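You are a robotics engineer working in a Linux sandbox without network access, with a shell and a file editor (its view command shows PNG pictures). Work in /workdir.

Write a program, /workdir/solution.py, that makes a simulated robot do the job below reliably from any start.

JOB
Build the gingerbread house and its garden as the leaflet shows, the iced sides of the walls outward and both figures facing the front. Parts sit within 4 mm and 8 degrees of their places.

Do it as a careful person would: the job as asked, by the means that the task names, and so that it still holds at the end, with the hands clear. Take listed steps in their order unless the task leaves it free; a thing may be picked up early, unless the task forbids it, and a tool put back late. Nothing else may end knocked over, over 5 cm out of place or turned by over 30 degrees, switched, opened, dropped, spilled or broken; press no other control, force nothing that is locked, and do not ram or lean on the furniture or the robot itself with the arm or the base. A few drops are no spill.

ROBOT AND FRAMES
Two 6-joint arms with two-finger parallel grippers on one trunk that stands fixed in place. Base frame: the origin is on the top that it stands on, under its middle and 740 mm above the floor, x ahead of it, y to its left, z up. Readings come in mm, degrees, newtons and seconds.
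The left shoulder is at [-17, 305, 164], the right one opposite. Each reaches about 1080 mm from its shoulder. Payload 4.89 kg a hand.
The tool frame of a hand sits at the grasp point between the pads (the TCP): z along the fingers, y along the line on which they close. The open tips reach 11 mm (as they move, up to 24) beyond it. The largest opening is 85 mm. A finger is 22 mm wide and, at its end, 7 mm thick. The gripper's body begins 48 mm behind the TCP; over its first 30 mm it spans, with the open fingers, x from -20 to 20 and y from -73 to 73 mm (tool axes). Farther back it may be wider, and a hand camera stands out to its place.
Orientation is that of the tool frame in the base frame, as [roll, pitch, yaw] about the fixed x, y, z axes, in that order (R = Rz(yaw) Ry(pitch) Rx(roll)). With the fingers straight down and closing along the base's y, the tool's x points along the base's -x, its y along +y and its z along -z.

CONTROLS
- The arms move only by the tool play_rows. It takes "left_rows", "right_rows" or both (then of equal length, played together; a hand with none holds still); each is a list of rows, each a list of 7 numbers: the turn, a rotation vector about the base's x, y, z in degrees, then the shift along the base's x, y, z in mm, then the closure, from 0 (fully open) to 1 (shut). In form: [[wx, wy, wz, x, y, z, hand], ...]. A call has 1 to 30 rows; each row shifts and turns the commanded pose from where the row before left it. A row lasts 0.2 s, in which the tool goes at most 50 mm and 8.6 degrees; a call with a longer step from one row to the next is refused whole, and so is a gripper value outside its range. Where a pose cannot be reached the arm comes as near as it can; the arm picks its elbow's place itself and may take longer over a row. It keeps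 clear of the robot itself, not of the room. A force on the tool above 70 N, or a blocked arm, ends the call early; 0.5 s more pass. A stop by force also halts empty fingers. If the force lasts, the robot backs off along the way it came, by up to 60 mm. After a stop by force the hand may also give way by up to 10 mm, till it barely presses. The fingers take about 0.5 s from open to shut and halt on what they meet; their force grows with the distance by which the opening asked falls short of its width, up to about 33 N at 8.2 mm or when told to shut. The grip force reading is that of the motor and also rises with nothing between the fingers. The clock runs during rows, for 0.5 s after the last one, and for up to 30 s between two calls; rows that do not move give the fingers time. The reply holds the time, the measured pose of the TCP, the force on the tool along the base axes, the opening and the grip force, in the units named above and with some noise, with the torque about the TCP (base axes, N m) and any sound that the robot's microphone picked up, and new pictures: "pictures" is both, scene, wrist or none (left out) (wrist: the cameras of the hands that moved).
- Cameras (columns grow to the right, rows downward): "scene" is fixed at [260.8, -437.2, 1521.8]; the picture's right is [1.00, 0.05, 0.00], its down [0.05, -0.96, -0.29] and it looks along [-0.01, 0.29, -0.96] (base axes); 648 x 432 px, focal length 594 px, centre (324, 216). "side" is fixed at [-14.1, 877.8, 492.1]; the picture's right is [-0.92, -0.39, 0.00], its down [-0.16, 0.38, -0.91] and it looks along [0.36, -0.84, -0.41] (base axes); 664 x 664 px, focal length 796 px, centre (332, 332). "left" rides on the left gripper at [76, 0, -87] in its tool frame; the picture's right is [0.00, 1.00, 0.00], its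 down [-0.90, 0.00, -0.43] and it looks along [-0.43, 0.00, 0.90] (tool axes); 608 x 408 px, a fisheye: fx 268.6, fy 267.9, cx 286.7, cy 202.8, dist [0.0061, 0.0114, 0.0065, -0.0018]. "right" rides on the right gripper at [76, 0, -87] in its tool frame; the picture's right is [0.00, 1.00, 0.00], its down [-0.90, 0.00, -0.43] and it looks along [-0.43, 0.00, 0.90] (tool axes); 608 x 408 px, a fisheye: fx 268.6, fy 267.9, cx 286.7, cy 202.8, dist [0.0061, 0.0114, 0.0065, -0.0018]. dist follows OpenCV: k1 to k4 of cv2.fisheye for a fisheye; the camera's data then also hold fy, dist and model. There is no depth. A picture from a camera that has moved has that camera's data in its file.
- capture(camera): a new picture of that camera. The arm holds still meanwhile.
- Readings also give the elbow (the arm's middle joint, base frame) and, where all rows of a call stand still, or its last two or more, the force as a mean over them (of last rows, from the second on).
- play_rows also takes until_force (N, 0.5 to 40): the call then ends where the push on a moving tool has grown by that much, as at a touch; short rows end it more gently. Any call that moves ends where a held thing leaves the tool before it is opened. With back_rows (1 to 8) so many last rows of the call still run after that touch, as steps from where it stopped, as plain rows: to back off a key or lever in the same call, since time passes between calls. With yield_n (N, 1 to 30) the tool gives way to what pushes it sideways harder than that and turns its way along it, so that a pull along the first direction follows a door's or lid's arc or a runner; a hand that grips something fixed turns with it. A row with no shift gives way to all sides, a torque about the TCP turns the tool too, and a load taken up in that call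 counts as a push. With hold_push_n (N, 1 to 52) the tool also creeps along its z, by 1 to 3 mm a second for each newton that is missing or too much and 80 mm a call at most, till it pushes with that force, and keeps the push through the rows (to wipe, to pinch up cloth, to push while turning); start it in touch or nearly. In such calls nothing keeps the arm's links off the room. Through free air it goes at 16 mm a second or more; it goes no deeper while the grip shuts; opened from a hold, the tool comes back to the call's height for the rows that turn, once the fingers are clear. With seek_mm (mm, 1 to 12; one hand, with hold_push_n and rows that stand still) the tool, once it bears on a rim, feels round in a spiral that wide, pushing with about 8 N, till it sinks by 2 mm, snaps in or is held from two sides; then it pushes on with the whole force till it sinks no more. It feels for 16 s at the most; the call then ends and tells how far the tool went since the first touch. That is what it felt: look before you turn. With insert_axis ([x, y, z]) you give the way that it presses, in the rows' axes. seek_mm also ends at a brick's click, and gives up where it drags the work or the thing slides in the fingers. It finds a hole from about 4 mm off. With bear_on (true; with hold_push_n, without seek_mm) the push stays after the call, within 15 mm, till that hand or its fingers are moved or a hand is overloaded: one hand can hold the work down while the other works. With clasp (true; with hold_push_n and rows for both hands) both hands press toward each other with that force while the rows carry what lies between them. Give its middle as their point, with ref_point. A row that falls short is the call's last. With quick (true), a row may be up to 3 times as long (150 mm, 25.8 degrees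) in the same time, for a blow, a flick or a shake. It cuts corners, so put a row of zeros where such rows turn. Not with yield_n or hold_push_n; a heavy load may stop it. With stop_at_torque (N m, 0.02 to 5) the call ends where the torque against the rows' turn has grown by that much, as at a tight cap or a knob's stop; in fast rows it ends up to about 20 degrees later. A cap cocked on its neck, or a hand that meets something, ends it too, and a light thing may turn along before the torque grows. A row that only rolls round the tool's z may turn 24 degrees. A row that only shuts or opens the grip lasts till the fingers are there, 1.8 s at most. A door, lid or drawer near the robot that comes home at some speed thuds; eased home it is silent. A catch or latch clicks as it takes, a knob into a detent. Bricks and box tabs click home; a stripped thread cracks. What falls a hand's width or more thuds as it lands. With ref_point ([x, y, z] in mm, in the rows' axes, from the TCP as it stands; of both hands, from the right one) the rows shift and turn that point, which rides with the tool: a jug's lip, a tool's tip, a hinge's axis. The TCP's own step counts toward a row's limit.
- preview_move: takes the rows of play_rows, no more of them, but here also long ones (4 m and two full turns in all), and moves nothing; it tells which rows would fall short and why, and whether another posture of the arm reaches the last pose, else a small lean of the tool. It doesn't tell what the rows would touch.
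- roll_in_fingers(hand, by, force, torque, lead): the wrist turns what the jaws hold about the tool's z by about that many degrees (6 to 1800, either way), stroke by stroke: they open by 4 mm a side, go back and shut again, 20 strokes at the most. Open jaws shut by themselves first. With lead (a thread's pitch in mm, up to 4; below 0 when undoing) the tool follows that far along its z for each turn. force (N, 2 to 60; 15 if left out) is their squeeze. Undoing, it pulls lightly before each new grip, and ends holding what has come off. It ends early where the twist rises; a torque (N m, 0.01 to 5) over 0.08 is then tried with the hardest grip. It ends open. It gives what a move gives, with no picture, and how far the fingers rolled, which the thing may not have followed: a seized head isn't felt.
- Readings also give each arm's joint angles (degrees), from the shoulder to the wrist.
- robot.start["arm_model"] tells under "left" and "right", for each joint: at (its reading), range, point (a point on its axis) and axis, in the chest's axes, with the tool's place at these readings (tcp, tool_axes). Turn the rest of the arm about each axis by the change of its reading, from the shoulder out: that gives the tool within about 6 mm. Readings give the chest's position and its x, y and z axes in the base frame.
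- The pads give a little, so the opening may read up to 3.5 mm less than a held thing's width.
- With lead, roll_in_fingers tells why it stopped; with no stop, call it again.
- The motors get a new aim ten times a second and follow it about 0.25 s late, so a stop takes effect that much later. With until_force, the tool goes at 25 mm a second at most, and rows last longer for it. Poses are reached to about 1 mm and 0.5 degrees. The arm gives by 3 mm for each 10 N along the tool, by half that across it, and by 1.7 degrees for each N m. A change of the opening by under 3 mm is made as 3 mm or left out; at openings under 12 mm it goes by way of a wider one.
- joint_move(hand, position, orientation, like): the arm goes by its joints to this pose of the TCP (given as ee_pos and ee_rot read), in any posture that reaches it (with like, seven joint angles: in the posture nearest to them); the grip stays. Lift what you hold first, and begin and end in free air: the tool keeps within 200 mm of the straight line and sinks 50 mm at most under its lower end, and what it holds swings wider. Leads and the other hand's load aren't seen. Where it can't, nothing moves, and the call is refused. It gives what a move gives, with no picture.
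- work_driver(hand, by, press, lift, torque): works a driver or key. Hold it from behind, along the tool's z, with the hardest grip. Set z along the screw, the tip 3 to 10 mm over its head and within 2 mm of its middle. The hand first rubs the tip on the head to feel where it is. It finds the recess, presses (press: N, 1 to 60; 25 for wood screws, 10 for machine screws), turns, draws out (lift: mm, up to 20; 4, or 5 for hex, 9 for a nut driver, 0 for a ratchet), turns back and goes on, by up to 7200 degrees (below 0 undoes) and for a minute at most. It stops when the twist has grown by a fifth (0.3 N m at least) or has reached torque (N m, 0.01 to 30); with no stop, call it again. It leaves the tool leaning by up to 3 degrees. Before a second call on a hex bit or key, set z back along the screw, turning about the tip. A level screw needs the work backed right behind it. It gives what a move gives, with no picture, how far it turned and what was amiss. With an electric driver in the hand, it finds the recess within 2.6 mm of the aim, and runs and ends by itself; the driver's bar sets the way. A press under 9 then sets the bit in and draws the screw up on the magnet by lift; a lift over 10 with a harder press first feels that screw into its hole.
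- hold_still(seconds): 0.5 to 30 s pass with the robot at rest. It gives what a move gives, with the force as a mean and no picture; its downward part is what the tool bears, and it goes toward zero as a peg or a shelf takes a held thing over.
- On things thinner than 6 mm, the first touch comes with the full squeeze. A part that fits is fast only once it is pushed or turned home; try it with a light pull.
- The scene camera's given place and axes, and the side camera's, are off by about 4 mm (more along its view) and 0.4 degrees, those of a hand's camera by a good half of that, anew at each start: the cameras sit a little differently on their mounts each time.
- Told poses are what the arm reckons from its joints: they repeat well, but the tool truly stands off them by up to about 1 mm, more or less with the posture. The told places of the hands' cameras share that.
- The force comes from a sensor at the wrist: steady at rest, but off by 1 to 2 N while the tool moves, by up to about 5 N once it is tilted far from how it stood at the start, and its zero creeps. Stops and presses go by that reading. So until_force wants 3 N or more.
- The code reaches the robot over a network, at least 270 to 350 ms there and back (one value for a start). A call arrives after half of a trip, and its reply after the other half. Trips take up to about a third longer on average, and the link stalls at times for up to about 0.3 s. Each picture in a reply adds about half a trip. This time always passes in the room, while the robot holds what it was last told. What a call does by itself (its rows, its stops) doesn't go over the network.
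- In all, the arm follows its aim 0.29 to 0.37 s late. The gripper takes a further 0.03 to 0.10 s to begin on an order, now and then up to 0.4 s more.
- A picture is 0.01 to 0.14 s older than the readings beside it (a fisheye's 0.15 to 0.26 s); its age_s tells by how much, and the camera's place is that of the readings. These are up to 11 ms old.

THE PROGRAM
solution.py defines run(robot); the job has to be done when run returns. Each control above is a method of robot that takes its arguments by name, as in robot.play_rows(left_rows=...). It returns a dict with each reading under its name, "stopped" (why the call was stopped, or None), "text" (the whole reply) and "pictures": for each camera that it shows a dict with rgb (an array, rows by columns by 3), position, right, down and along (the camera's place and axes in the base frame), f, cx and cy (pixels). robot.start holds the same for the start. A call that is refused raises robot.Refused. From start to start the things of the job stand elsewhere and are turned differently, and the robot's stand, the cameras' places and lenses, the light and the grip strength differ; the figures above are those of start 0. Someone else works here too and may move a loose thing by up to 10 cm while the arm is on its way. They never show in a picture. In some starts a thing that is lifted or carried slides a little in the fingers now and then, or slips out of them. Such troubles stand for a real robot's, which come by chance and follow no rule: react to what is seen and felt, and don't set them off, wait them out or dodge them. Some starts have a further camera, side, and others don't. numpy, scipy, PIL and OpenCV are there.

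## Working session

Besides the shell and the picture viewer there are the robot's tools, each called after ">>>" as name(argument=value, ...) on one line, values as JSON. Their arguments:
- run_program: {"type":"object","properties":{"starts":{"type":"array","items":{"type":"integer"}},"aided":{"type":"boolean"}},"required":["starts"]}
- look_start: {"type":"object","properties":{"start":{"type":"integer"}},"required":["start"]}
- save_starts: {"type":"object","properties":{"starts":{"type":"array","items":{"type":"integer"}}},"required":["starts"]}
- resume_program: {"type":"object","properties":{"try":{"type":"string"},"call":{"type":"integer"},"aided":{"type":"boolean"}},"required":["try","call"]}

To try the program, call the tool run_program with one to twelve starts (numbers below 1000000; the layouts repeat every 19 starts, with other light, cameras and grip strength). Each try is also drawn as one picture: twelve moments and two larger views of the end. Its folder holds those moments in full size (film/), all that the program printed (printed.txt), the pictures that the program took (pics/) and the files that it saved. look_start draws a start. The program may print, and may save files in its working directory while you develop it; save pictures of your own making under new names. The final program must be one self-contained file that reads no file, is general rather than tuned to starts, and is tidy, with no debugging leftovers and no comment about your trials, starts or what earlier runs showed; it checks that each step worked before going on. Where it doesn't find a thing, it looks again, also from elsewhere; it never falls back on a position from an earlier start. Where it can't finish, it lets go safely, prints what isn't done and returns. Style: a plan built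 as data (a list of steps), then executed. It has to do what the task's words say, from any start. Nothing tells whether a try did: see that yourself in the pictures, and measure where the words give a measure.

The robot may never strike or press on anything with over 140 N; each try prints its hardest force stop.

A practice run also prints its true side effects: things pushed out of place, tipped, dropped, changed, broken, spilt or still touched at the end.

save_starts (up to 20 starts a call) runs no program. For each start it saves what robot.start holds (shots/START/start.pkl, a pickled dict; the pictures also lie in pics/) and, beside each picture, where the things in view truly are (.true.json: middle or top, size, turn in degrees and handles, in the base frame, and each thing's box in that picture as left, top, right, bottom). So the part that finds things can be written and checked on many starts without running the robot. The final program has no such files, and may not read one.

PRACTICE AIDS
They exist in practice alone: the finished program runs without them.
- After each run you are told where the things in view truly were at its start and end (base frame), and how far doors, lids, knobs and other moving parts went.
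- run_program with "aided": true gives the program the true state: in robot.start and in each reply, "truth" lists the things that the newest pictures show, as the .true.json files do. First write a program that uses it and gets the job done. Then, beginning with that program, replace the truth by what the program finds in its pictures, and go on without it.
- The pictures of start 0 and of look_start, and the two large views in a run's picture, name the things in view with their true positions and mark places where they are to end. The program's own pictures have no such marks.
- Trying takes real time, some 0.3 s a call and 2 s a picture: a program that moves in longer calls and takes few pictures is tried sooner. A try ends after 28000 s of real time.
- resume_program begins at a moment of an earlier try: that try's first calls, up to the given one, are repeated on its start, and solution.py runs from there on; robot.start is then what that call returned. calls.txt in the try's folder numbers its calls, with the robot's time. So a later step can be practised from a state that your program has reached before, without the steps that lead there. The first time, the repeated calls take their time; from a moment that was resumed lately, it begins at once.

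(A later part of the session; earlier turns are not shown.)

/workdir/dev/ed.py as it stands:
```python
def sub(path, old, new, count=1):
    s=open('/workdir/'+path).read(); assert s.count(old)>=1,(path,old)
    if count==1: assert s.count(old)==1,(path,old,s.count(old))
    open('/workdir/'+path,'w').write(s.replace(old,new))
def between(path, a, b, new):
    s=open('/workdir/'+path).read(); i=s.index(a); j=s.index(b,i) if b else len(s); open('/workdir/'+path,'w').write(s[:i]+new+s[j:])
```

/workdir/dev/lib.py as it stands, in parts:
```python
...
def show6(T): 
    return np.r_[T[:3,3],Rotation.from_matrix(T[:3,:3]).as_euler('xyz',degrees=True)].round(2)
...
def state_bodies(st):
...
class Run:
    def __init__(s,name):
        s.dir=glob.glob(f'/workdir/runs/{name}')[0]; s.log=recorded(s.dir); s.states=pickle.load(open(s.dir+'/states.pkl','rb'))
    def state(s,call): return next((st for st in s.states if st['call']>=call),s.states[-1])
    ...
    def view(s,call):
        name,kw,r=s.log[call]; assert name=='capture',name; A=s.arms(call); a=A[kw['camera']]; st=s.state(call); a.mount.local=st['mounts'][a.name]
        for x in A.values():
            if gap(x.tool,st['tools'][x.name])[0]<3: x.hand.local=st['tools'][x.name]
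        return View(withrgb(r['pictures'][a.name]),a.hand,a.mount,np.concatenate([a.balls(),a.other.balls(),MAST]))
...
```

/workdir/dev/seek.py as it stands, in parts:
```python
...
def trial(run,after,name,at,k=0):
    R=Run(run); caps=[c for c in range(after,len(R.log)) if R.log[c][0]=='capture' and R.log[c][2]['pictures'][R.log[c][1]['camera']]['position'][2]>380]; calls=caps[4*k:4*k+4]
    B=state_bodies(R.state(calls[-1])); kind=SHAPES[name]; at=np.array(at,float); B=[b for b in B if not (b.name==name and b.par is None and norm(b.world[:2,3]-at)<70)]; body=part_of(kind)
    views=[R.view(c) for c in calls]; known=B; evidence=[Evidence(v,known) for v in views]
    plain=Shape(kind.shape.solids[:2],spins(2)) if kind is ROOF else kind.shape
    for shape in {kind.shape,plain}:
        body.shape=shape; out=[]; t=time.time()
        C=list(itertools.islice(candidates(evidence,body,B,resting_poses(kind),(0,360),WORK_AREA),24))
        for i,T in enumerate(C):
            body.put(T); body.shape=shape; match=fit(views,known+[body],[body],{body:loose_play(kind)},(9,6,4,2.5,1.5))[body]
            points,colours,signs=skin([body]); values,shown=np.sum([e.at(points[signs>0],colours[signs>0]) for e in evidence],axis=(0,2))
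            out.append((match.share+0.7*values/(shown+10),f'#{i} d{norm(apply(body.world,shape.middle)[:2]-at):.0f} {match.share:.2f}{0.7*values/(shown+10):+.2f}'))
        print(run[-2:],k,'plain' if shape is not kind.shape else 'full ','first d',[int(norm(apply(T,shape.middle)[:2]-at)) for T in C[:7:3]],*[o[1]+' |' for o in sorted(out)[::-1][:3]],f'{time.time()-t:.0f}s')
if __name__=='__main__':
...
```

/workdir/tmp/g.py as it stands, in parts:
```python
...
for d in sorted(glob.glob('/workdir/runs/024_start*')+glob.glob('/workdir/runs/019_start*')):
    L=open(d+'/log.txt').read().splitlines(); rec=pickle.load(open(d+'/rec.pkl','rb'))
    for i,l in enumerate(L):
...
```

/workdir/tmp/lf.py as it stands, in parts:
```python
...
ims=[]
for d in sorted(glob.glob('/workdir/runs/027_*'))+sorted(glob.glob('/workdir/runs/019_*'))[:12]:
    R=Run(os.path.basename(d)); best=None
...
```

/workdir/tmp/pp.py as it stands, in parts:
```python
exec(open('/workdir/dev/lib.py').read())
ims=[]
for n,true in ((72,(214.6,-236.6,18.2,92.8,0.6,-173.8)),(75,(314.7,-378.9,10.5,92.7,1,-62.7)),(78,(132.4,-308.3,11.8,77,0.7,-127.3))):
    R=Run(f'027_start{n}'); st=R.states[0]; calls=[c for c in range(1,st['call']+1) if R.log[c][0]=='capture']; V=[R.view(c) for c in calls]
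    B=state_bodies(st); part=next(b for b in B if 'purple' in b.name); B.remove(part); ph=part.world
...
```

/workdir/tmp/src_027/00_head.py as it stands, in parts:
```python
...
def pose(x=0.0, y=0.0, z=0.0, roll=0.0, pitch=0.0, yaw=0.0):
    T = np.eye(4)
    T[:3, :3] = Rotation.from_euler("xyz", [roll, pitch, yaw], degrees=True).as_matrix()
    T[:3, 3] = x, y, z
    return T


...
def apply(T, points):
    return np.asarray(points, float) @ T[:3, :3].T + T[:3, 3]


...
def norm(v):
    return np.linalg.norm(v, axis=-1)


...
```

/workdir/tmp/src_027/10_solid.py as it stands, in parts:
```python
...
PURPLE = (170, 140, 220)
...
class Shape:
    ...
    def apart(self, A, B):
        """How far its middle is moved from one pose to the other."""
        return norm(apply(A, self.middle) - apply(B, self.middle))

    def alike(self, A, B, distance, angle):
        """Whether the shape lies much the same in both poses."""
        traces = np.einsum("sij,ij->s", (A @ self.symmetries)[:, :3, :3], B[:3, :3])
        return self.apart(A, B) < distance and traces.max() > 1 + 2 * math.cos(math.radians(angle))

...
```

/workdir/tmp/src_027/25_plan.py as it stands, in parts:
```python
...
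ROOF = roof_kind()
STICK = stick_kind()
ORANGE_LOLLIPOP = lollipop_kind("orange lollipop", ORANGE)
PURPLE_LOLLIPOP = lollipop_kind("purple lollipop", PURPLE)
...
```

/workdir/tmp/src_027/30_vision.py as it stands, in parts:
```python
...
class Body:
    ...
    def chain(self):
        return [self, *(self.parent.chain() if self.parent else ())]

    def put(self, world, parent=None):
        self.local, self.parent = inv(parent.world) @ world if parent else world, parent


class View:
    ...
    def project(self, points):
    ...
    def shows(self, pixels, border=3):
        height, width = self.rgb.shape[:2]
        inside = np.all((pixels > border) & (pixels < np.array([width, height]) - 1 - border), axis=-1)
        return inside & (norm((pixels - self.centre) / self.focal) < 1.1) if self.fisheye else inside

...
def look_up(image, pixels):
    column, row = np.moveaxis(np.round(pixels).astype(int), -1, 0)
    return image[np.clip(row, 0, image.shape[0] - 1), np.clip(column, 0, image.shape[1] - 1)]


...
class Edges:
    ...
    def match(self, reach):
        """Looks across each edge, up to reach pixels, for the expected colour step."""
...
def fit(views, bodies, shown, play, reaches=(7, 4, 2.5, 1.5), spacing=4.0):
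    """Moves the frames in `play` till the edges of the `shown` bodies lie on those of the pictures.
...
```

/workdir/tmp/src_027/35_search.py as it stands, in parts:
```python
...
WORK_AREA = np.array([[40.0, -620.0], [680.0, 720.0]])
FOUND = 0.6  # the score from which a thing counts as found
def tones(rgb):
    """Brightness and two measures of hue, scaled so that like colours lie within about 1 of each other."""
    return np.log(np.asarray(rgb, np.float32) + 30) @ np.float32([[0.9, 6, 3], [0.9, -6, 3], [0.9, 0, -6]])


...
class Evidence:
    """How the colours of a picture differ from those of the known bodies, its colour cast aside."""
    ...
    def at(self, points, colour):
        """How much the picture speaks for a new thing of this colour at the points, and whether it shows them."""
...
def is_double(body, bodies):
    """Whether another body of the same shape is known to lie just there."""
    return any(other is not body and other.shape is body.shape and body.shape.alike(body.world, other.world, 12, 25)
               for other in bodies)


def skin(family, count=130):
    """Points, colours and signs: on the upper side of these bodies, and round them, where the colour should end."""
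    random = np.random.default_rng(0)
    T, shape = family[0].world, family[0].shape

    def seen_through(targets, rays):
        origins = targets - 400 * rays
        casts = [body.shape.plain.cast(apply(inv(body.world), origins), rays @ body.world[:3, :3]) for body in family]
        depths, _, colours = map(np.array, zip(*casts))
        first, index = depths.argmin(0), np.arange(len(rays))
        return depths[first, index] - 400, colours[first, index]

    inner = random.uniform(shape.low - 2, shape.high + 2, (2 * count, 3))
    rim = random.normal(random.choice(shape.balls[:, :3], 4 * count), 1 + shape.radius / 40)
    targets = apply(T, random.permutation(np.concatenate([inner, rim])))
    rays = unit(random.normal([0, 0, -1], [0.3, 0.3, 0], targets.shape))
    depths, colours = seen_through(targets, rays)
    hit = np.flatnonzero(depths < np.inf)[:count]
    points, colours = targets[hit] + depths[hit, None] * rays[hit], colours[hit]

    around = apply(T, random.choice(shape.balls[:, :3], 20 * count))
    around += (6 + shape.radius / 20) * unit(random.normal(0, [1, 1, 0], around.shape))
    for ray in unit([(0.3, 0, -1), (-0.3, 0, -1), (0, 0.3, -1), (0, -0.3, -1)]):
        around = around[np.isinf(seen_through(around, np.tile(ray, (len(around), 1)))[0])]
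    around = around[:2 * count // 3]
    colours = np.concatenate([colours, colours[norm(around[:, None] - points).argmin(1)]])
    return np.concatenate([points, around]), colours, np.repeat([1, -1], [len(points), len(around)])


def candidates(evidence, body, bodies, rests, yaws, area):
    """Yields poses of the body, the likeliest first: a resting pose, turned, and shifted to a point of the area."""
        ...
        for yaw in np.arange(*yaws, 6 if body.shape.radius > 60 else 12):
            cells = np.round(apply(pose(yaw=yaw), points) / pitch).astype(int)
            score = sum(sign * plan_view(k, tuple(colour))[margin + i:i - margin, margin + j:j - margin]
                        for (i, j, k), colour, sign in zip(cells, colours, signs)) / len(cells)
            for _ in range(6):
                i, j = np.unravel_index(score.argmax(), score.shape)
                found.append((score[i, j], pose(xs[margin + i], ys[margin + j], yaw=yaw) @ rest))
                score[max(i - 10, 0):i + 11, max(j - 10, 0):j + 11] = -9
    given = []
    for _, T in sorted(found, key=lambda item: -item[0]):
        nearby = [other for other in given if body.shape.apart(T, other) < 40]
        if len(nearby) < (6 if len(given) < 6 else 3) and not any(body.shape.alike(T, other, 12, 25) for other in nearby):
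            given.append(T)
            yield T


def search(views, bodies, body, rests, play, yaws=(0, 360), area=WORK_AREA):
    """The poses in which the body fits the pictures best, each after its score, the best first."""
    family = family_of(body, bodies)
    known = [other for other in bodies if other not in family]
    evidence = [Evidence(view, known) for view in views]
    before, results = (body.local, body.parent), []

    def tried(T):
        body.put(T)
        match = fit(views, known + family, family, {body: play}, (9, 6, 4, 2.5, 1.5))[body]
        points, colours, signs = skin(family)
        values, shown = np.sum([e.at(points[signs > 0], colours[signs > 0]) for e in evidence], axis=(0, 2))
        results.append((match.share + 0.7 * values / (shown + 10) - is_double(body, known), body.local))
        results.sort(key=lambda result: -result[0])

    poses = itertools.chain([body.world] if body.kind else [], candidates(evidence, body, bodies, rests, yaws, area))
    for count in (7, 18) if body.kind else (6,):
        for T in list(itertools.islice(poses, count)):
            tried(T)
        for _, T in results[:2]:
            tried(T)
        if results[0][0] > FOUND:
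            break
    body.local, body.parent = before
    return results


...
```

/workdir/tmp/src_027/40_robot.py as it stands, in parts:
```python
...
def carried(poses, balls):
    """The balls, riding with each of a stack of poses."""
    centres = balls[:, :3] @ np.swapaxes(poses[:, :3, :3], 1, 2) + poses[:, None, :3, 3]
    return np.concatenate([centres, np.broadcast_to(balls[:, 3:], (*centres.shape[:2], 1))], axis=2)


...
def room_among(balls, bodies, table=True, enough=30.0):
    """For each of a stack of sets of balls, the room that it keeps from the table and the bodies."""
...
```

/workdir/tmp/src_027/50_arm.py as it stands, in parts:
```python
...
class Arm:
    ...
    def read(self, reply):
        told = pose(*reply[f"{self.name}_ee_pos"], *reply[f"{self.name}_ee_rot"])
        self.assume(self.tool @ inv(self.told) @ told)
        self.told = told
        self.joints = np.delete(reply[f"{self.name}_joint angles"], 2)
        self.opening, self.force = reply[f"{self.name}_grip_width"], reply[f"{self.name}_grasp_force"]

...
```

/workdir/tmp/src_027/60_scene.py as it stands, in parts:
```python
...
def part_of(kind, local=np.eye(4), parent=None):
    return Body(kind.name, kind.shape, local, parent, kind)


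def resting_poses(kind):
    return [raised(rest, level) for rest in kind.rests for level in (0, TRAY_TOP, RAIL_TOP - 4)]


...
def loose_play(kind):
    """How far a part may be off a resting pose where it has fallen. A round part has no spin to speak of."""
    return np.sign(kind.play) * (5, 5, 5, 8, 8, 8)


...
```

View /workdir/tmp/a.png

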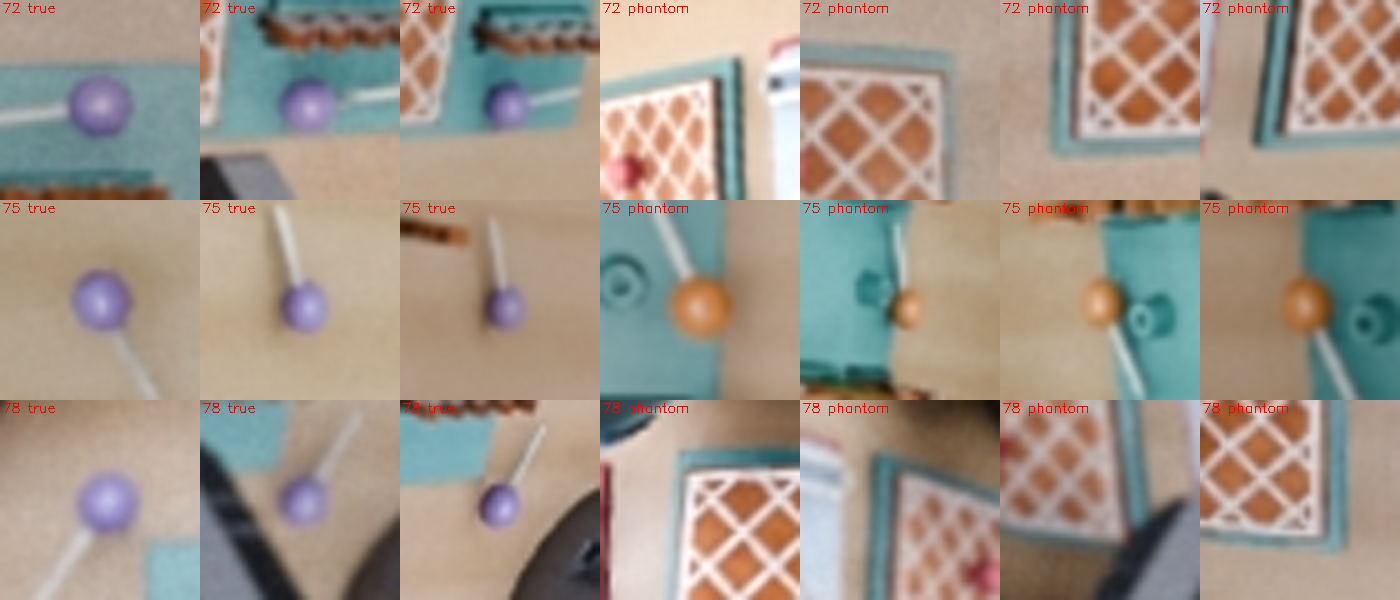

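```bash
cd /workdir; export OMP_NUM_THREADS=1; cat > tmp/pp2.py <<'E'
exec(open('/workdir/dev/lib.py').read())
for n,true in ((72,(214.6,-236.6,18.2,92.8,0.6,-173.8)),(75,(314.7,-378.9,10.5,92.7,1,-62.7)),(78,(132.4,-308.3,11.8,77,0.7,-127.3))):
    R=Run(f'027_start{n}'); st=R.states[0]; calls=[c for c in range(1,st['call']+1) if R.log[c][0]=='capture']; V=[R.view(c) for c in calls]
    B=state_bodies(st); part=next(b for b in B if 'purple' in b.name); B.remove(part); T0=pose(*true)
    ev=[Evidence(v,B) for v in V]
    C=list(itertools.islice(candidates(ev,part,B,resting_poses(part.kind),(0,360),WORK_AREA),25)); print(n,'true',true)
    for i,T in enumerate(C):
        part.put(T); p,c,s=skin([part]); val,sh=np.sum([e.at(p[s>0],c[s>0]) for e in ev],axis=(0,2)); neg,sn=np.sum([e.at(p[s<0],c[s<0]) for e in ev],axis=(0,2))
        near=norm((T-T0)[:3,3])<25
        if near or i<7:
            m=fit(V,B+[part],[part],{part:loose_play(part.kind)},(9,6,4,2.5,1.5))[part]
            print('  ',i,show6(T)[[0,1,2,3,5]].round(),'pos %.2f neg %.2f'%(val/(sh+10),neg/(sn+10)),'*' if near else '','-> %.2f/%.0f'%(m.share,m.expected))
    pts=apply(T0,[[0,0,0]])+[0,0,9]
    for e in ev:
        px=e.view.project(pts)
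        if e.view.shows(px)[0]: print('      ball',look_up(e.view.rgb,px).round(),'change',look_up(e.change,px).round(1),'wanted',(tones(PURPLE)-look_up(e.expected,px)).round(1),e.at(pts,PURPLE)[0].round(2))
E
python tmp/pp2.py
```

```text
72 true (214.6, -236.6, 18.2, 92.8, 0.6, -173.8)
   0 [ 218.  -88.   11.   80. -132.] pos 0.45 neg -0.10  -> 0.19/2
   1 [ 270.  -88.   11.   80. -156.] pos 0.45 neg -0.09  -> 0.20/2
   2 [270. -88.  11.  80. 132.] pos 0.49 neg -0.07  -> 0.00/0
   3 [268. -88.  11.  80. 168.] pos 0.50 neg 0.01  -> 0.00/1
   4 [270. -88.  11.  80.  96.] pos 0.47 neg -0.02  -> 0.00/1
   5 [218. -90.  11.  80. -60.] pos 0.41 neg -0.02  -> 0.54/20
   6 [218. -85.  11.  80. 156.] pos 0.41 neg -0.11  -> 0.14/4
   7 [ 215. -238.   11.   80.  120.] pos 0.24 neg -0.24 * -> 0.22/74
   8 [ 212. -240.   11.   80.  180.] pos 0.27 neg -0.28 * -> 0.72/31
   12 [ 212. -240.   11.   80.  -84.] pos 0.24 neg -0.23 * -> 0.50/70
   14 [ 215. -235.   19.   80.   24.] pos 0.22 neg -0.23 * -> 0.46/102
   23 [ 218. -232.   29.   80.  -84.] pos 0.05 neg -0.24 * -> 0.44/77
      ball [[207. 205. 247.]] change [[ 0.3  1.2 -0.2]] wanted [[ 0.1  2.6 -1.1]] [0.2]
      ball [[179. 168. 195.]] change [[ 0.4  1.5 -0. ]] wanted [[ 0.1  2.6 -1.1]] [0.16]
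      ball [[173. 160. 201.]] change [[ 0.5  2.  -0.1]] wanted [[ 0.1  2.6 -1.1]] [0.35]
      ball [[156. 149. 194.]] change [[ 0.3  2.3 -0. ]] wanted [[ 0.1  2.6 -1.1]] [0.36]
75 true (314.7, -378.9, 10.5, 92.7, 1, -62.7)
   0 [ 315. -375.   11.   80.  168.] pos 0.35 neg -0.23 * -> 0.22/45
   1 [ 315. -378.   11.   80.   48.] pos 0.34 neg -0.26 * -> 0.33/93
   2 [ 315. -375.   11.   80.  132.] pos 0.35 neg -0.23 * -> 0.25/67
   3 [ 315. -378.   11.   80.   84.] pos 0.34 neg -0.25 * -> 0.32/98
   4 [ 315. -375.   11.   80. -156.] pos 0.32 neg -0.20 * -> 0.19/54
   5 [ 315. -378.   11.   80.  -12.] pos 0.32 neg -0.21 * -> 0.24/69
   6 [ 315. -362.   29.   80.  -72.] pos 0.15 neg -0.13 * -> 0.68/97
      ball [[156. 148. 194.]] change [[-0.1 -0.2 -2.1]] wanted [[-0.1  0.2 -3.2]] [0.64]
      ball [[168. 162. 204.]] change [[ 0.1 -0.2 -1.9]] wanted [[-0.1  0.2 -3.2]] [0.59]
      ball [[157. 143. 173.]] change [[ 0.1 -0.2 -1.8]] wanted [[-0.1  0.2 -3.2]] [0.49]
78 true (132.4, -308.3, 11.8, 77, 0.7, -127.3)
   0 [168. 285.  11.  80. -24.] pos 0.49 neg -0.13  -> 0.39/2
   1 [ 135. -305.   11.   80.  132.] pos 0.34 neg -0.25 * -> 0.22/33
   2 [220. 285.  11.  80.  48.] pos 0.49 neg 0.02  -> 0.39/2
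   3 [168. 288.  11.  80.  24.] pos 0.49 neg -0.12  -> 0.00/1
   4 [ 135. -305.   11.   80.   96.] pos 0.32 neg -0.25 * -> 0.21/59
   5 [220. 285.  11.  80. -12.] pos 0.48 neg -0.05  -> 0.00/0
   6 [ 135. -305.   11.   80.   60.] pos 0.31 neg -0.26 * -> 0.31/77
   16 [ 138. -302.   19.   80.  -24.] pos 0.20 neg -0.19 * -> 0.35/81
      ball [[185. 179. 225.]] change [[ 0.1 -0.3 -1.8]] wanted [[-0.1  0.2 -3.2]] [0.49]
      ball [[164. 156. 195.]] change [[ 0.  -0.2 -1.7]] wanted [[-0.1  0.2 -3.2]] [0.43]
      ball [[170. 154. 176.]] change [[-0.  -0.1 -1.2]] wanted [[-0.1  0.2 -3.2]] [0.22]
```

```bash
cd /workdir; export OMP_NUM_THREADS=1; cat > tmp/e.py <<'E'
exec(open('/workdir/dev/ed.py').read())
S='src/35_search.py'
sub(S,'''def skin(family, count=130):''','''def clashes(shape, T, bodies):
    """Whether a shape in this pose would be stuck through one of the parts."""
    cores = np.array([[*solid.points.mean(0), 0.1] for solid in shape.solids if solid.hard])
    return room_among(carried(T[None], cores), [body for body in bodies if body.kind], table=False)[0] < 0


def skin(family, count=130):''')
between(S,'''    given = []
''','''def search(views''','''    given, apart, alike = [], body.shape.apart, body.shape.alike
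    for _, T in sorted(found, key=lambda item: -item[0]):
        nearby = [other for other in given if apart(T, other) < 40]
        most = 3 if len(given) >= (10 if body.kind else 6) else 10
        if len(nearby) < most and not any(alike(T, other, 12, 25) for other in nearby):
            if not (body.kind and clashes(body.shape, T, [other for other in bodies if other is not body])):
                given.append(T)
                yield T


''')
between(S,'''        results.append((match.share''','''    body.local, body.parent = before
    return results''','''        absurd = is_double(body, known) or bool(body.kind) and clashes(body.shape, body.world, known)
        results.append((match.share + 0.7 * values / (shown + 10) - absurd, body.local))
        results.sort(key=lambda result: -result[0])

    poses = itertools.chain([body.world] if body.kind else [], candidates(evidence, body, bodies, rests, yaws, area))
    for T in list(itertools.islice(poses, 26 if body.kind else 6)):
        tried(T)
    for _, T in results[:2]:
        tried(T)
''')
E
python tmp/e.py; cat > dev/init.py <<'E'
# first survey: are the five loose parts found where they were later picked?
exec(open('/workdir/dev/lib.py').read())
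import re
for d in sorted(sum((glob.glob(f'/workdir/runs/{a}') for a in sys.argv[1:]),[])):
    R=Run(os.path.basename(d)); st=R.states[0]; calls=[c for c in range(1,st['call']+1) if R.log[c][0]=='capture'][-4:]; V=[R.view(c) for c in calls]
    B=state_bodies(st); loose=[b for b in B if b.kind in(ROOF,STICK,ORANGE_LOLLIPOP,PURPLE_LOLLIPOP)]; B=[b for b in B if b not in loose]
    true={}
    for l in open(d+'/log.txt'):
        if m:=re.search(r'pick (?:left|right) ([a-z ]+) \[([^\]]*)\]',l): true.setdefault(m[1],[]).append(pose(*map(float,m[2].split())))
    out=[]; t=time.time()
    for k in (ROOF,ROOF,STICK,ORANGE_LOLLIPOP,PURPLE_LOLLIPOP):
        p=part_of(k); res=search(V,B,p,resting_poses(k),loose_play(k)); s,T=res[0]; p.put(T)
        if s>FOUND: B.append(p)
        far=max([x for x,U in res if k.shape.apart(T,U)>45],default=0)
        e=min([k.shape.apart(T,U) for U in true.get(k.name,[])],default=-1)
        out.append(f'{k.name[:4]} {s:.2f}/{far:.2f} e{e:.0f}'+('!' if e>6 or s<=FOUND else ''))
    print(d[-11:],' | '.join(out),f'{time.time()-t:.0f}s',flush=True)
E
(python dev/init.py '027_*' > tmp/i1.txt 2>&1 &  python dev/init.py '019_*' > tmp/i2.txt 2>&1; wait); cat tmp/i1.txt tmp/i2.txt
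```

```text
Still running in the background as job /tmp/bash_jobs.1000/617d1206d419 (pid 12754).
```

```bash
cd /workdir; sleep 5; cat tmp/i1.txt tmp/i2.txt
```

```text
027_start69 roof 0.77/0.77 e1 | roof 0.77/0.61 e1 | cand 1.72/1.15 e1 | oran 1.12/0.18 e2 | purp 1.02/0.36 e1 67s
027_start70 roof 0.96/0.94 e1 | roof 0.94/0.60 e1 | cand 1.74/1.40 e1 | oran 0.99/0.21 e2 | purp 1.16/0.57 e1 61s
027_start71 roof 0.85/0.84 e1 | roof 0.84/0.44 e1 | cand 1.73/1.24 e2 | oran 1.09/0.29 e3 | purp 1.08/0.35 e2 70s
027_start72 roof 0.86/0.85 e1 | roof 0.85/0.74 e15! | cand 1.76/0.94 e1 | oran 1.08/0.18 e1 | purp 0.89/0.74 e13! 65s
027_start73 roof 0.74/0.70 e43! | roof 0.70/0.65 e1 | cand 1.74/1.40 e1 | oran 0.97/0.58 e3 | purp 1.03/0.30 e2 63s
027_start74 roof 0.93/0.91 e1 | roof 0.91/0.41 e1 | cand 1.77/1.44 e3 | oran 1.29/0.28 e0 | purp 1.10/0.15 e1 61s
027_start75 roof 0.82/0.79 e1 | roof 0.79/0.59 e1 | cand 1.72/1.37 e0 | oran 1.12/0.26 e19! | purp 1.16/0.30 e1 61s
027_start76 roof 0.87/0.83 e1 | roof 0.83/0.50 e1 | cand 1.64/0.87 e2 | oran 1.00/0.77 e3 | purp 1.04/0.28 e5 58s
027_start77 roof 0.90/0.81 e15! | roof 0.94/0.36 e19! | cand 1.77/1.09 e2 | oran 1.06/0.24 e4 | purp 1.10/0.97 e2 60s
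019_start38 roof 0.90/0.84 e1 | roof 0.84/0.55 e1 | cand 1.71/0.90 e1 | oran 1.05/0.78 e5 | purp 1.09/0.08 e3 66s
019_start39 roof 0.81/0.75 e1 | roof 0.76/0.41 e1 | cand 1.73/1.20 e1 | oran 0.98/0.75 e9! | purp 1.10/0.42 e3 62s
019_start40 roof 0.92/0.86 e1 | roof 0.86/0.46 e1 | cand 1.75/0.84 e1 | oran 1.02/0.15 e2 | purp 1.05/0.16 e1 67s
019_start41 roof 0.77/0.77 e1 | roof 0.77/0.32 e1 | cand 1.77/1.41 e2 | oran 1.06/0.64 e2 | purp 1.06/0.35 e3 67s
019_start42 roof 0.82/0.80 e0 | roof 0.80/0.30 e1 | cand 1.74/0.93 e1 | oran 1.13/0.19 e-1 | purp 1.10/0.36 e-1 63s
019_start43 roof 0.93/0.91 e2 | roof 0.91/0.75 e1 | cand 1.72/1.05 e1 | oran 1.07/0.19 e3 | purp 1.13/0.51 e2 62s
019_start44 roof 0.80/0.73 e19! | roof 0.73/0.49 e15! | cand 1.72/1.09 e1 | oran 0.93/0.17 e4 | purp 1.03/0.75 e1 59s
019_start45 roof 1.01/0.99 e1 | roof 0.99/0.73 e1 | cand 1.78/1.37 e1 | oran 1.14/0.51 e7! | purp 1.13/0.15 e1 61s
019_start46 roof 0.90/0.81 e15! | roof 0.82/0.43 e1 | cand 1.65/1.25 e2 | oran 1.18/0.25 e3 | purp 0.89/0.75 e5 61s
```

```bash
cd /workdir; export OMP_NUM_THREADS=1; sleep 150; cat tmp/i1.txt tmp/i2.txt | grep "start7[89]\|start80\|start4[789]"; cat > tmp/pp3.py <<'E'
exec(open('/workdir/dev/lib.py').read())
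import re
for d in sorted(glob.glob('/workdir/runs/027_*')):
    st=pickle.load(open(d+'/states.pkl','rb'))[0]
    true=[pose(*map(float,m[1].split())) for l in open(d+'/log.txt') if (m:=re.search(r'pick (?:left|right) roof panel \[([^\]]*)\]',l))]
    print(d[-2:],[round(min(ROOF.shape.apart(T,U) for U in true)) for n,T,_ in st['bodies'] if n=='roof panel'],end='; ')
for n in (73,77):
    R=Run(f'027_start{n}'); st=R.states[0]; calls=[c for c in range(1,st['call']+1) if R.log[c][0]=='capture']; V=[R.view(c) for c in calls]
    B=[b for b in state_bodies(st) if b.kind not in(ROOF,STICK,ORANGE_LOLLIPOP,PURPLE_LOLLIPOP)]; part=part_of(ROOF)
    true=[pose(*map(float,m[1].split())) for l in open(R.dir+'/log.txt') if (m:=re.search(r'pick (?:left|right) roof panel \[([^\]]*)\]',l))]
    ev=[Evidence(v,B) for v in V]; print('\n',n,[show6(T).round() for T in true])
    for T in list(itertools.islice(candidates(ev,part,B,resting_poses(ROOF),(0,360),WORK_AREA),14))+true:
        e=lambda:min(ROOF.shape.apart(part.world,U) for U in true)
        part.put(T); e0=e(); m=fit(V,B+[part],[part],{part:loose_play(ROOF)},(9,6,4,2.5,1.5))[part]; e1=e()
        part.put(T); part.shape=ROOF.shape.plain; mp=fit(V,B+[part],[part],{part:loose_play(ROOF)},(9,6,4,2.5,1.5))[part]; part.shape=ROOF.shape; m2=fit(V,B+[part],[part],{part:loose_play(ROOF)},(2.5,1.5))[part]
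        print('  ',show6(T).round(),'e %.0f -> %.0f %.2f | plain %.0f %.2f %.2f'%(e0,e1,m.share,e(),mp.share,m2.share))
E
python tmp/pp3.py
```

```text
027_start78 roof 0.82/0.64 e15! | roof 0.64/0.33 e2 | cand 1.65/0.84 e3 | oran 0.91/0.15 e3 | purp 1.13/0.68 e1 58s
027_start79 roof 0.91/0.90 e0 | roof 0.90/0.41 e1 | cand 1.75/1.28 e1 | oran 1.07/0.64 e3 | purp 1.11/0.36 e1 63s
019_start47 roof 0.90/0.82 e17! | roof 0.82/0.36 e0 | cand 1.77/1.28 e1 | oran 1.21/0.58 e1 | purp 1.09/0.66 e2 62s
019_start48 roof 0.81/0.80 e1 | roof 0.80/0.70 e2 | cand 1.76/1.30 e2 | oran 1.10/0.72 e2 | purp 1.05/0.28 e10! 63s
69 [1, 1]; 70 [1, 1]; 71 [1, 1]; 72 [1, 15]; 73 [43, 1]; 74 [1, 1]; 75 [1, 1]; 76 [1, 1]; 77 [1, 18]; 78 [15, 1]; 79 [1, 0]; 80 [1, 1]; 
 73 [array([ 243., -139.,    8.,    0.,    0.,   90.]), array([270., 340.,   8.,   0.,   0.,  88.])]
   [227. 338.   8.   0.   0.  90.] e 42 -> 43 0.59 | plain 43 0.59 0.57
   [ 244. -135.    8.    0.    0.   90.] e 4 -> 1 0.56 | plain 1 0.53 0.56
   [ 240. -143.    0.    0.    0.   96.] e 9 -> 1 0.53 | plain 9 0.16 0.11
   [232. 330.  18.   0.   0.  96.] e 41 -> 43 0.58 | plain 43 0.59 0.59
   [227. 330.  23. 155.   0.  90.] e 39 -> 43 0.53 | plain 45 0.53 0.64
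   [ 244. -131.   23. -180.   15. -102.] e 13 -> 15 0.47 | plain 16 0.47 0.52
   [227. 338.  23. 180.  15.  90.] e 43 -> 46 0.59 | plain 46 0.59 0.58
   [ 244. -131.   23.  155.    0.  -90.] e 12 -> 14 0.20 | plain 16 0.20 0.33
   [232. 330.  31. 180.  15.  90.] e 40 -> 44 0.50 | plain 45 0.50 0.58
   [ 244. -143.   23. -180.   15.  -90.] e 7 -> 9 0.42 | plain 10 0.42 0.32
   [651. 717.  41. 155.   0.  -6.] e 533 -> 535 0.46 | plain 535 0.33 0.45
   [651. 717.  41. 180.  15. -12.] e 535 -> 535 0.28 | plain 535 0.28 0.29
   [627. 717.  41. 155.   0.   6.] e 517 -> 517 0.38 | plain 517 0.22 0.38
   [ 240. -180.    8.    0.    0.   90.] e 41 -> 49 0.28 | plain 49 0.20 0.23
   [ 243. -139.    8.    0.    0.   90.] e 0 -> 1 0.56 | plain 1 0.55 0.55
   [270. 340.   8.   0.   0.  88.] e 0 -> 11 0.13 | plain 4 0.11 0.04

 77 [array([193., -89.,   8.,   0.,  -0., -90.]), array([192., 386.,   8.,   0.,   0., -92.])]
   [195. -86.   8.   0.   0.  90.] e 3 -> 1 0.64 | plain 1 0.63 0.64
   [191. 383.   8.   0.   0. -90.] e 4 -> 1 0.65 | plain 1 0.77 0.64
   [199. 375.  18.   0.   0.  96.] e 16 -> 1 0.64 | plain 1 0.77 0.64
   [ 195.  -82.   23. -180.   15. -102.] e 13 -> 13 0.54 | plain 14 0.54 0.58
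   [187. 391.   0.   0.   0. -78.] e 11 -> 5 0.26 | plain 9 0.18 0.11
   [195. 379.  23. 180.  15.  90.] e 13 -> 15 0.77 | plain 16 0.77 0.79
   [195. 375.  23. 155.   0.  90.] e 15 -> 16 0.69 | plain 18 0.69 0.77
   [195. -86.  23. 180.  15.  96.] e 7 -> 15 0.52 | plain 14 0.52 0.52
   [199. -82.  23. 155.   0.  90.] e 15 -> 16 0.60 | plain 19 0.60 0.65
   [199. -82.  23. 155.   0. -96.] e 11 -> 15 0.25 | plain 17 0.25 0.36
   [195. 338.  18.   0.   0.  90.] e 49 -> 50 0.29 | plain 34 0.44 0.18
   [ 191. -131.    8.    0.    0.   90.] e 42 -> 51 0.31 | plain 50 0.29 0.30
   [195. -41.  18.   0.   0. -90.] e 49 -> 49 0.28 | plain 44 0.32 0.20
   [174. 411.   8.   0.   0. 174.] e 31 -> 35 0.45 | plain 35 0.45 0.44
   [193. -89.   8.   0.  -0. -90.] e 0 -> 1 0.64 | plain 1 0.63 0.63
   [192. 386.   8.   0.   0. -92.] e 0 -> 1 0.65 | plain 1 0.77 0.64
```

```bash
cd /workdir; grep -l Traceback runs/0[12]*/log.txt; for f in src/*.py; do awk -v f=$f 'length>120{print f":"NR": "length": "$0}' $f; done | sed 's/  */ /g' | cut -c1-190; python - <<'E'
import ast,glob,collections
src=''.join(open(f).read() for f in sorted(glob.glob('/workdir/src/*.py'))); t=ast.parse(src)
use=collections.Counter()
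for n in ast.walk(t):
    if isinstance(n,ast.Name) and isinstance(n.ctx,ast.Load): use[n.id]+=1
    if isinstance(n,ast.Attribute) and isinstance(n.ctx,ast.Load): use[n.attr]+=1
defs=set()
for n in ast.walk(t):
    if isinstance(n,(ast.FunctionDef,ast.ClassDef)): defs.add(n.name)
    if isinstance(n,ast.Name) and isinstance(n.ctx,ast.Store): defs.add(n.id)
    if isinstance(n,ast.Attribute) and isinstance(n.ctx,ast.Store): defs.add(n.attr)
print([d for d in defs if not use[d]])
for f in ast.walk(t):
    if isinstance(f,ast.FunctionDef):
        ld={n.id for n in ast.walk(f) if isinstance(n,ast.Name) and isinstance(n.ctx,ast.Load)}
        st={n.id for n in ast.walk(f) if isinstance(n,ast.Name) and isinstance(n.ctx,ast.Store)}|{a.arg for a in f.args.args}
        if st-ld-{'_','self'}: print(f.name,st-ld)
E
```

```text
runs/016_start9/log.txt
src/20_kit.py:137: 123: corners = [arc(x * 129, y * 94, 12, a, a + 90, 5) for x, y, a in ((1, 1, 0), (-1, 1, 90), (-1, -1, 180), (1, -1, 270))]
src/20_kit.py:168: 122: card = Solid([(x, y + back, z) for x in (-211.5, 211.5) for y, z in ((0, 0), (149, 263.5)) for back in (0, 3)], PAPER)
src/20_kit.py:169: 123: ribs = [Solid([(x + d, y, z) for d in (-1, 1) for y, z in ((5, 0), (120, 205), (175, 0))], PAPER) for x in (-150, 150)]
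src/25_plan.py:40: 126: def pinch(width, squeezes, depth, slide, spots, tilts, arounds=(0, 180), offset=0, cost=0.0, spun=(0,), ball=False, margin=9):
src/25_plan.py:46: 125: for spin, around, tilt, flip in itertools.product(spun, arounds, tilts, (0, 180))] for spot in spots])
src/25_plan.py:48: 137: return Grip(width, width + margin, squeezes, depth, slide, backed(holds.reshape(-1, 4, 4), finger_reach(width) - depth), costs, ball)
src/25_plan.py:57: 125: return pinch(THICKNESS, FACE_SQUEEZES, 9, FACE_SLIDE, [pose(x, 0, z) for x, z in spots], range(-60, 61, 12), arounds=[0])
src/25_plan.py:61: 125: """A grip by the faces anywhere round the rim, for a plate that leans on something. It lies in the x and z of `plane`."""
src/25_plan.py:72: 125: return pinch(width, stepwise(2, 0.8, [3.3] * 9), 3, (3, 1.5, 3, 3, 12, 3), faces, (12, 24, 36, 48, 60), offset=8, cost=4)
src/25_plan.py:93: 133: stands = [pose(), *(shape.resting(pose(pitch=side * pitch) @ pose(*-shape.middle * UP)) for pitch in on_end for side in (-1, 1))]
src/25_plan.py:106: 131: return Kind("roof panel", shape, grips, rests, stands, (4, 4, 2, 1.5, 1.5, 4), [by_rim(shape, pose(z=THICKNESS / 2, roll=90))])
src/25_plan.py:112: 125: pinch(2 * STICK_RADIUS, stepwise(1.1, 0.3), 2.5, (4, 0.7, 2, 1, 8, 1), spots, (10, 25, 40), offset=8.5, cost=2)]
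src/25_plan.py:120: 140: return pinch(2 * BALL_RADIUS, stepwise(1.5, 0.5, [1.9] * 8), depth, (2, 1, 2, 8, 8, 8), spots, tilts, arounds, ball=True, **options)
src/30_vision.py:258: 122: return {body: Match(*np.sum([edges.agreement() for edges in groups if edges.body is body], axis=0)) for body in shown}
src/30_vision.py:278: 125: """How plainly the picture shows a grey stem from the ball in each direction, be it lighter or darker than its ground."""
src/35_search.py:160: 132: poses = list(itertools.islice(candidates([Evidence(view, known) for view in views], part, known, rests, (0, 360), area), count))
src/40_robot.py:36: 124: elbow = np.arccos((wrist[:, 0] ** 2 + wrist[:, 2] ** 2 - UPPER_ARM ** 2 - FOREARM ** 2) / (2 * UPPER_ARM * FOREARM))
src/40_robot.py:37: 126: lift = np.arctan2(wrist[:, 0], wrist[:, 2]) - np.arctan2(FOREARM * np.sin(elbow), UPPER_ARM + FOREARM * np.cos(elbow))
src/40_robot.py:111: 124: return np.concatenate([rod((0, -opening / 2, -4), (0, opening / 2, -4), 27, 3), rod((0, -40, -62), (0, 40, -62), 38, 3),
src/50_arm.py:84: 121: self.fixtures = np.concatenate([MAST, rod(SHOULDER * [1, -self.side, 0], SHOULDER * [1, -self.side, 1], 112, 5)])
src/50_arm.py:146: 125: hand = np.concatenate([hand, carried(inv(self.hold)[None], self.load.shape.balls + [0, 0, 0, LOAD_ROOM])[0]])
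src/50_arm.py:180: 122: """The same, where it has to get to the last pose unless it is to stop at a touch. Returns whether it did stop."""
src/50_arm.py:194: 129: tools = [straight(a, b, 1 - (1 - np.arange(1, count + 1) / count) ** 1.2) for a, b, count in zip(corners, goals, counts)]
src/50_arm.py:219: 126: return [(seat @ pose(*depth * down, pitch=turn), 0.1 * (depth + abs(turn))) for depth in (0, 7, 14) for turn in turns]
src/50_arm.py:239: 134: parts = np.array([apply(body.world, body.shape.middle) for body in self.obstacles if body.kind and body is not self.load])
src/60_scene.py:53: 121: self.parts += [part_of(racked[name], pose(side * x, y, TRAY_TOP), tray) for name, (x, y, _) in RACKS.items()]
src/60_scene.py:62: 128: return {body: NUDGE for body in (self.board, *self.trays.values()) if norm(body.world[:2, 3] - part.world[:2, 3]) < 220}
src/60_scene.py:72: 121: if not arm.load and arm.room(joints_at(arm.side, goal, JOINT_RESERVE), WIDE_OPEN, alone=displace)[0] > 0:
src/60_scene.py:193: 126: beside = (blockers[:, :3] ** 2).sum(1) - 2 * origins @ blockers[:, :3].T + (origins ** 2).sum(1)[:, None] - along ** 2
src/70_work.py:66: 124: return [part for part, middle in zip(parts, middles) if (np.abs(middle) < self.board.shape.high)[:2].all()] or parts
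src/70_work.py:80: 122: beside[:, batch] = np.minimum(beside[:, batch], [arm.room_to_other(stage[batch], park) for park in PARKS])
src/70_work.py:121: 122: options += [Pick(arm, part, grip, holds[likely[costs.argmin()]], costs.min())] if costs.min() < np.inf else []
src/70_work.py:149: 130: firsts = sorted(((first, pick) for first in stopovers if (pick := self.best_pick(first, picks))), key=lambda o: o[1].cost)
src/70_work.py:186: 124: for part in picks for arm, _, grip, holds, costs in self.picks_of(part, shuffle, part.kind.last_resorts)]
src/70_work.py:190: 121: """How a part that can't be grasped is best drawn aside: the arm, its tool's pose at the touch, and the shift."""
src/70_work.py:203: 121: if (len(options) < 12 and room_among(balls + np.c_[sweep, np.zeros(8)][:, None], others, False).min() > least
src/70_work.py:267: 122: """Measures where a held lollipop's stem points, if the pictures leave no doubt of it. Returns whether they do."""
src/70_work.py:296: 124: """Lays a lollipop's stem against the wall of its socket and frees the ball by and by, so that it doesn't topple."""
['run', '_']
```

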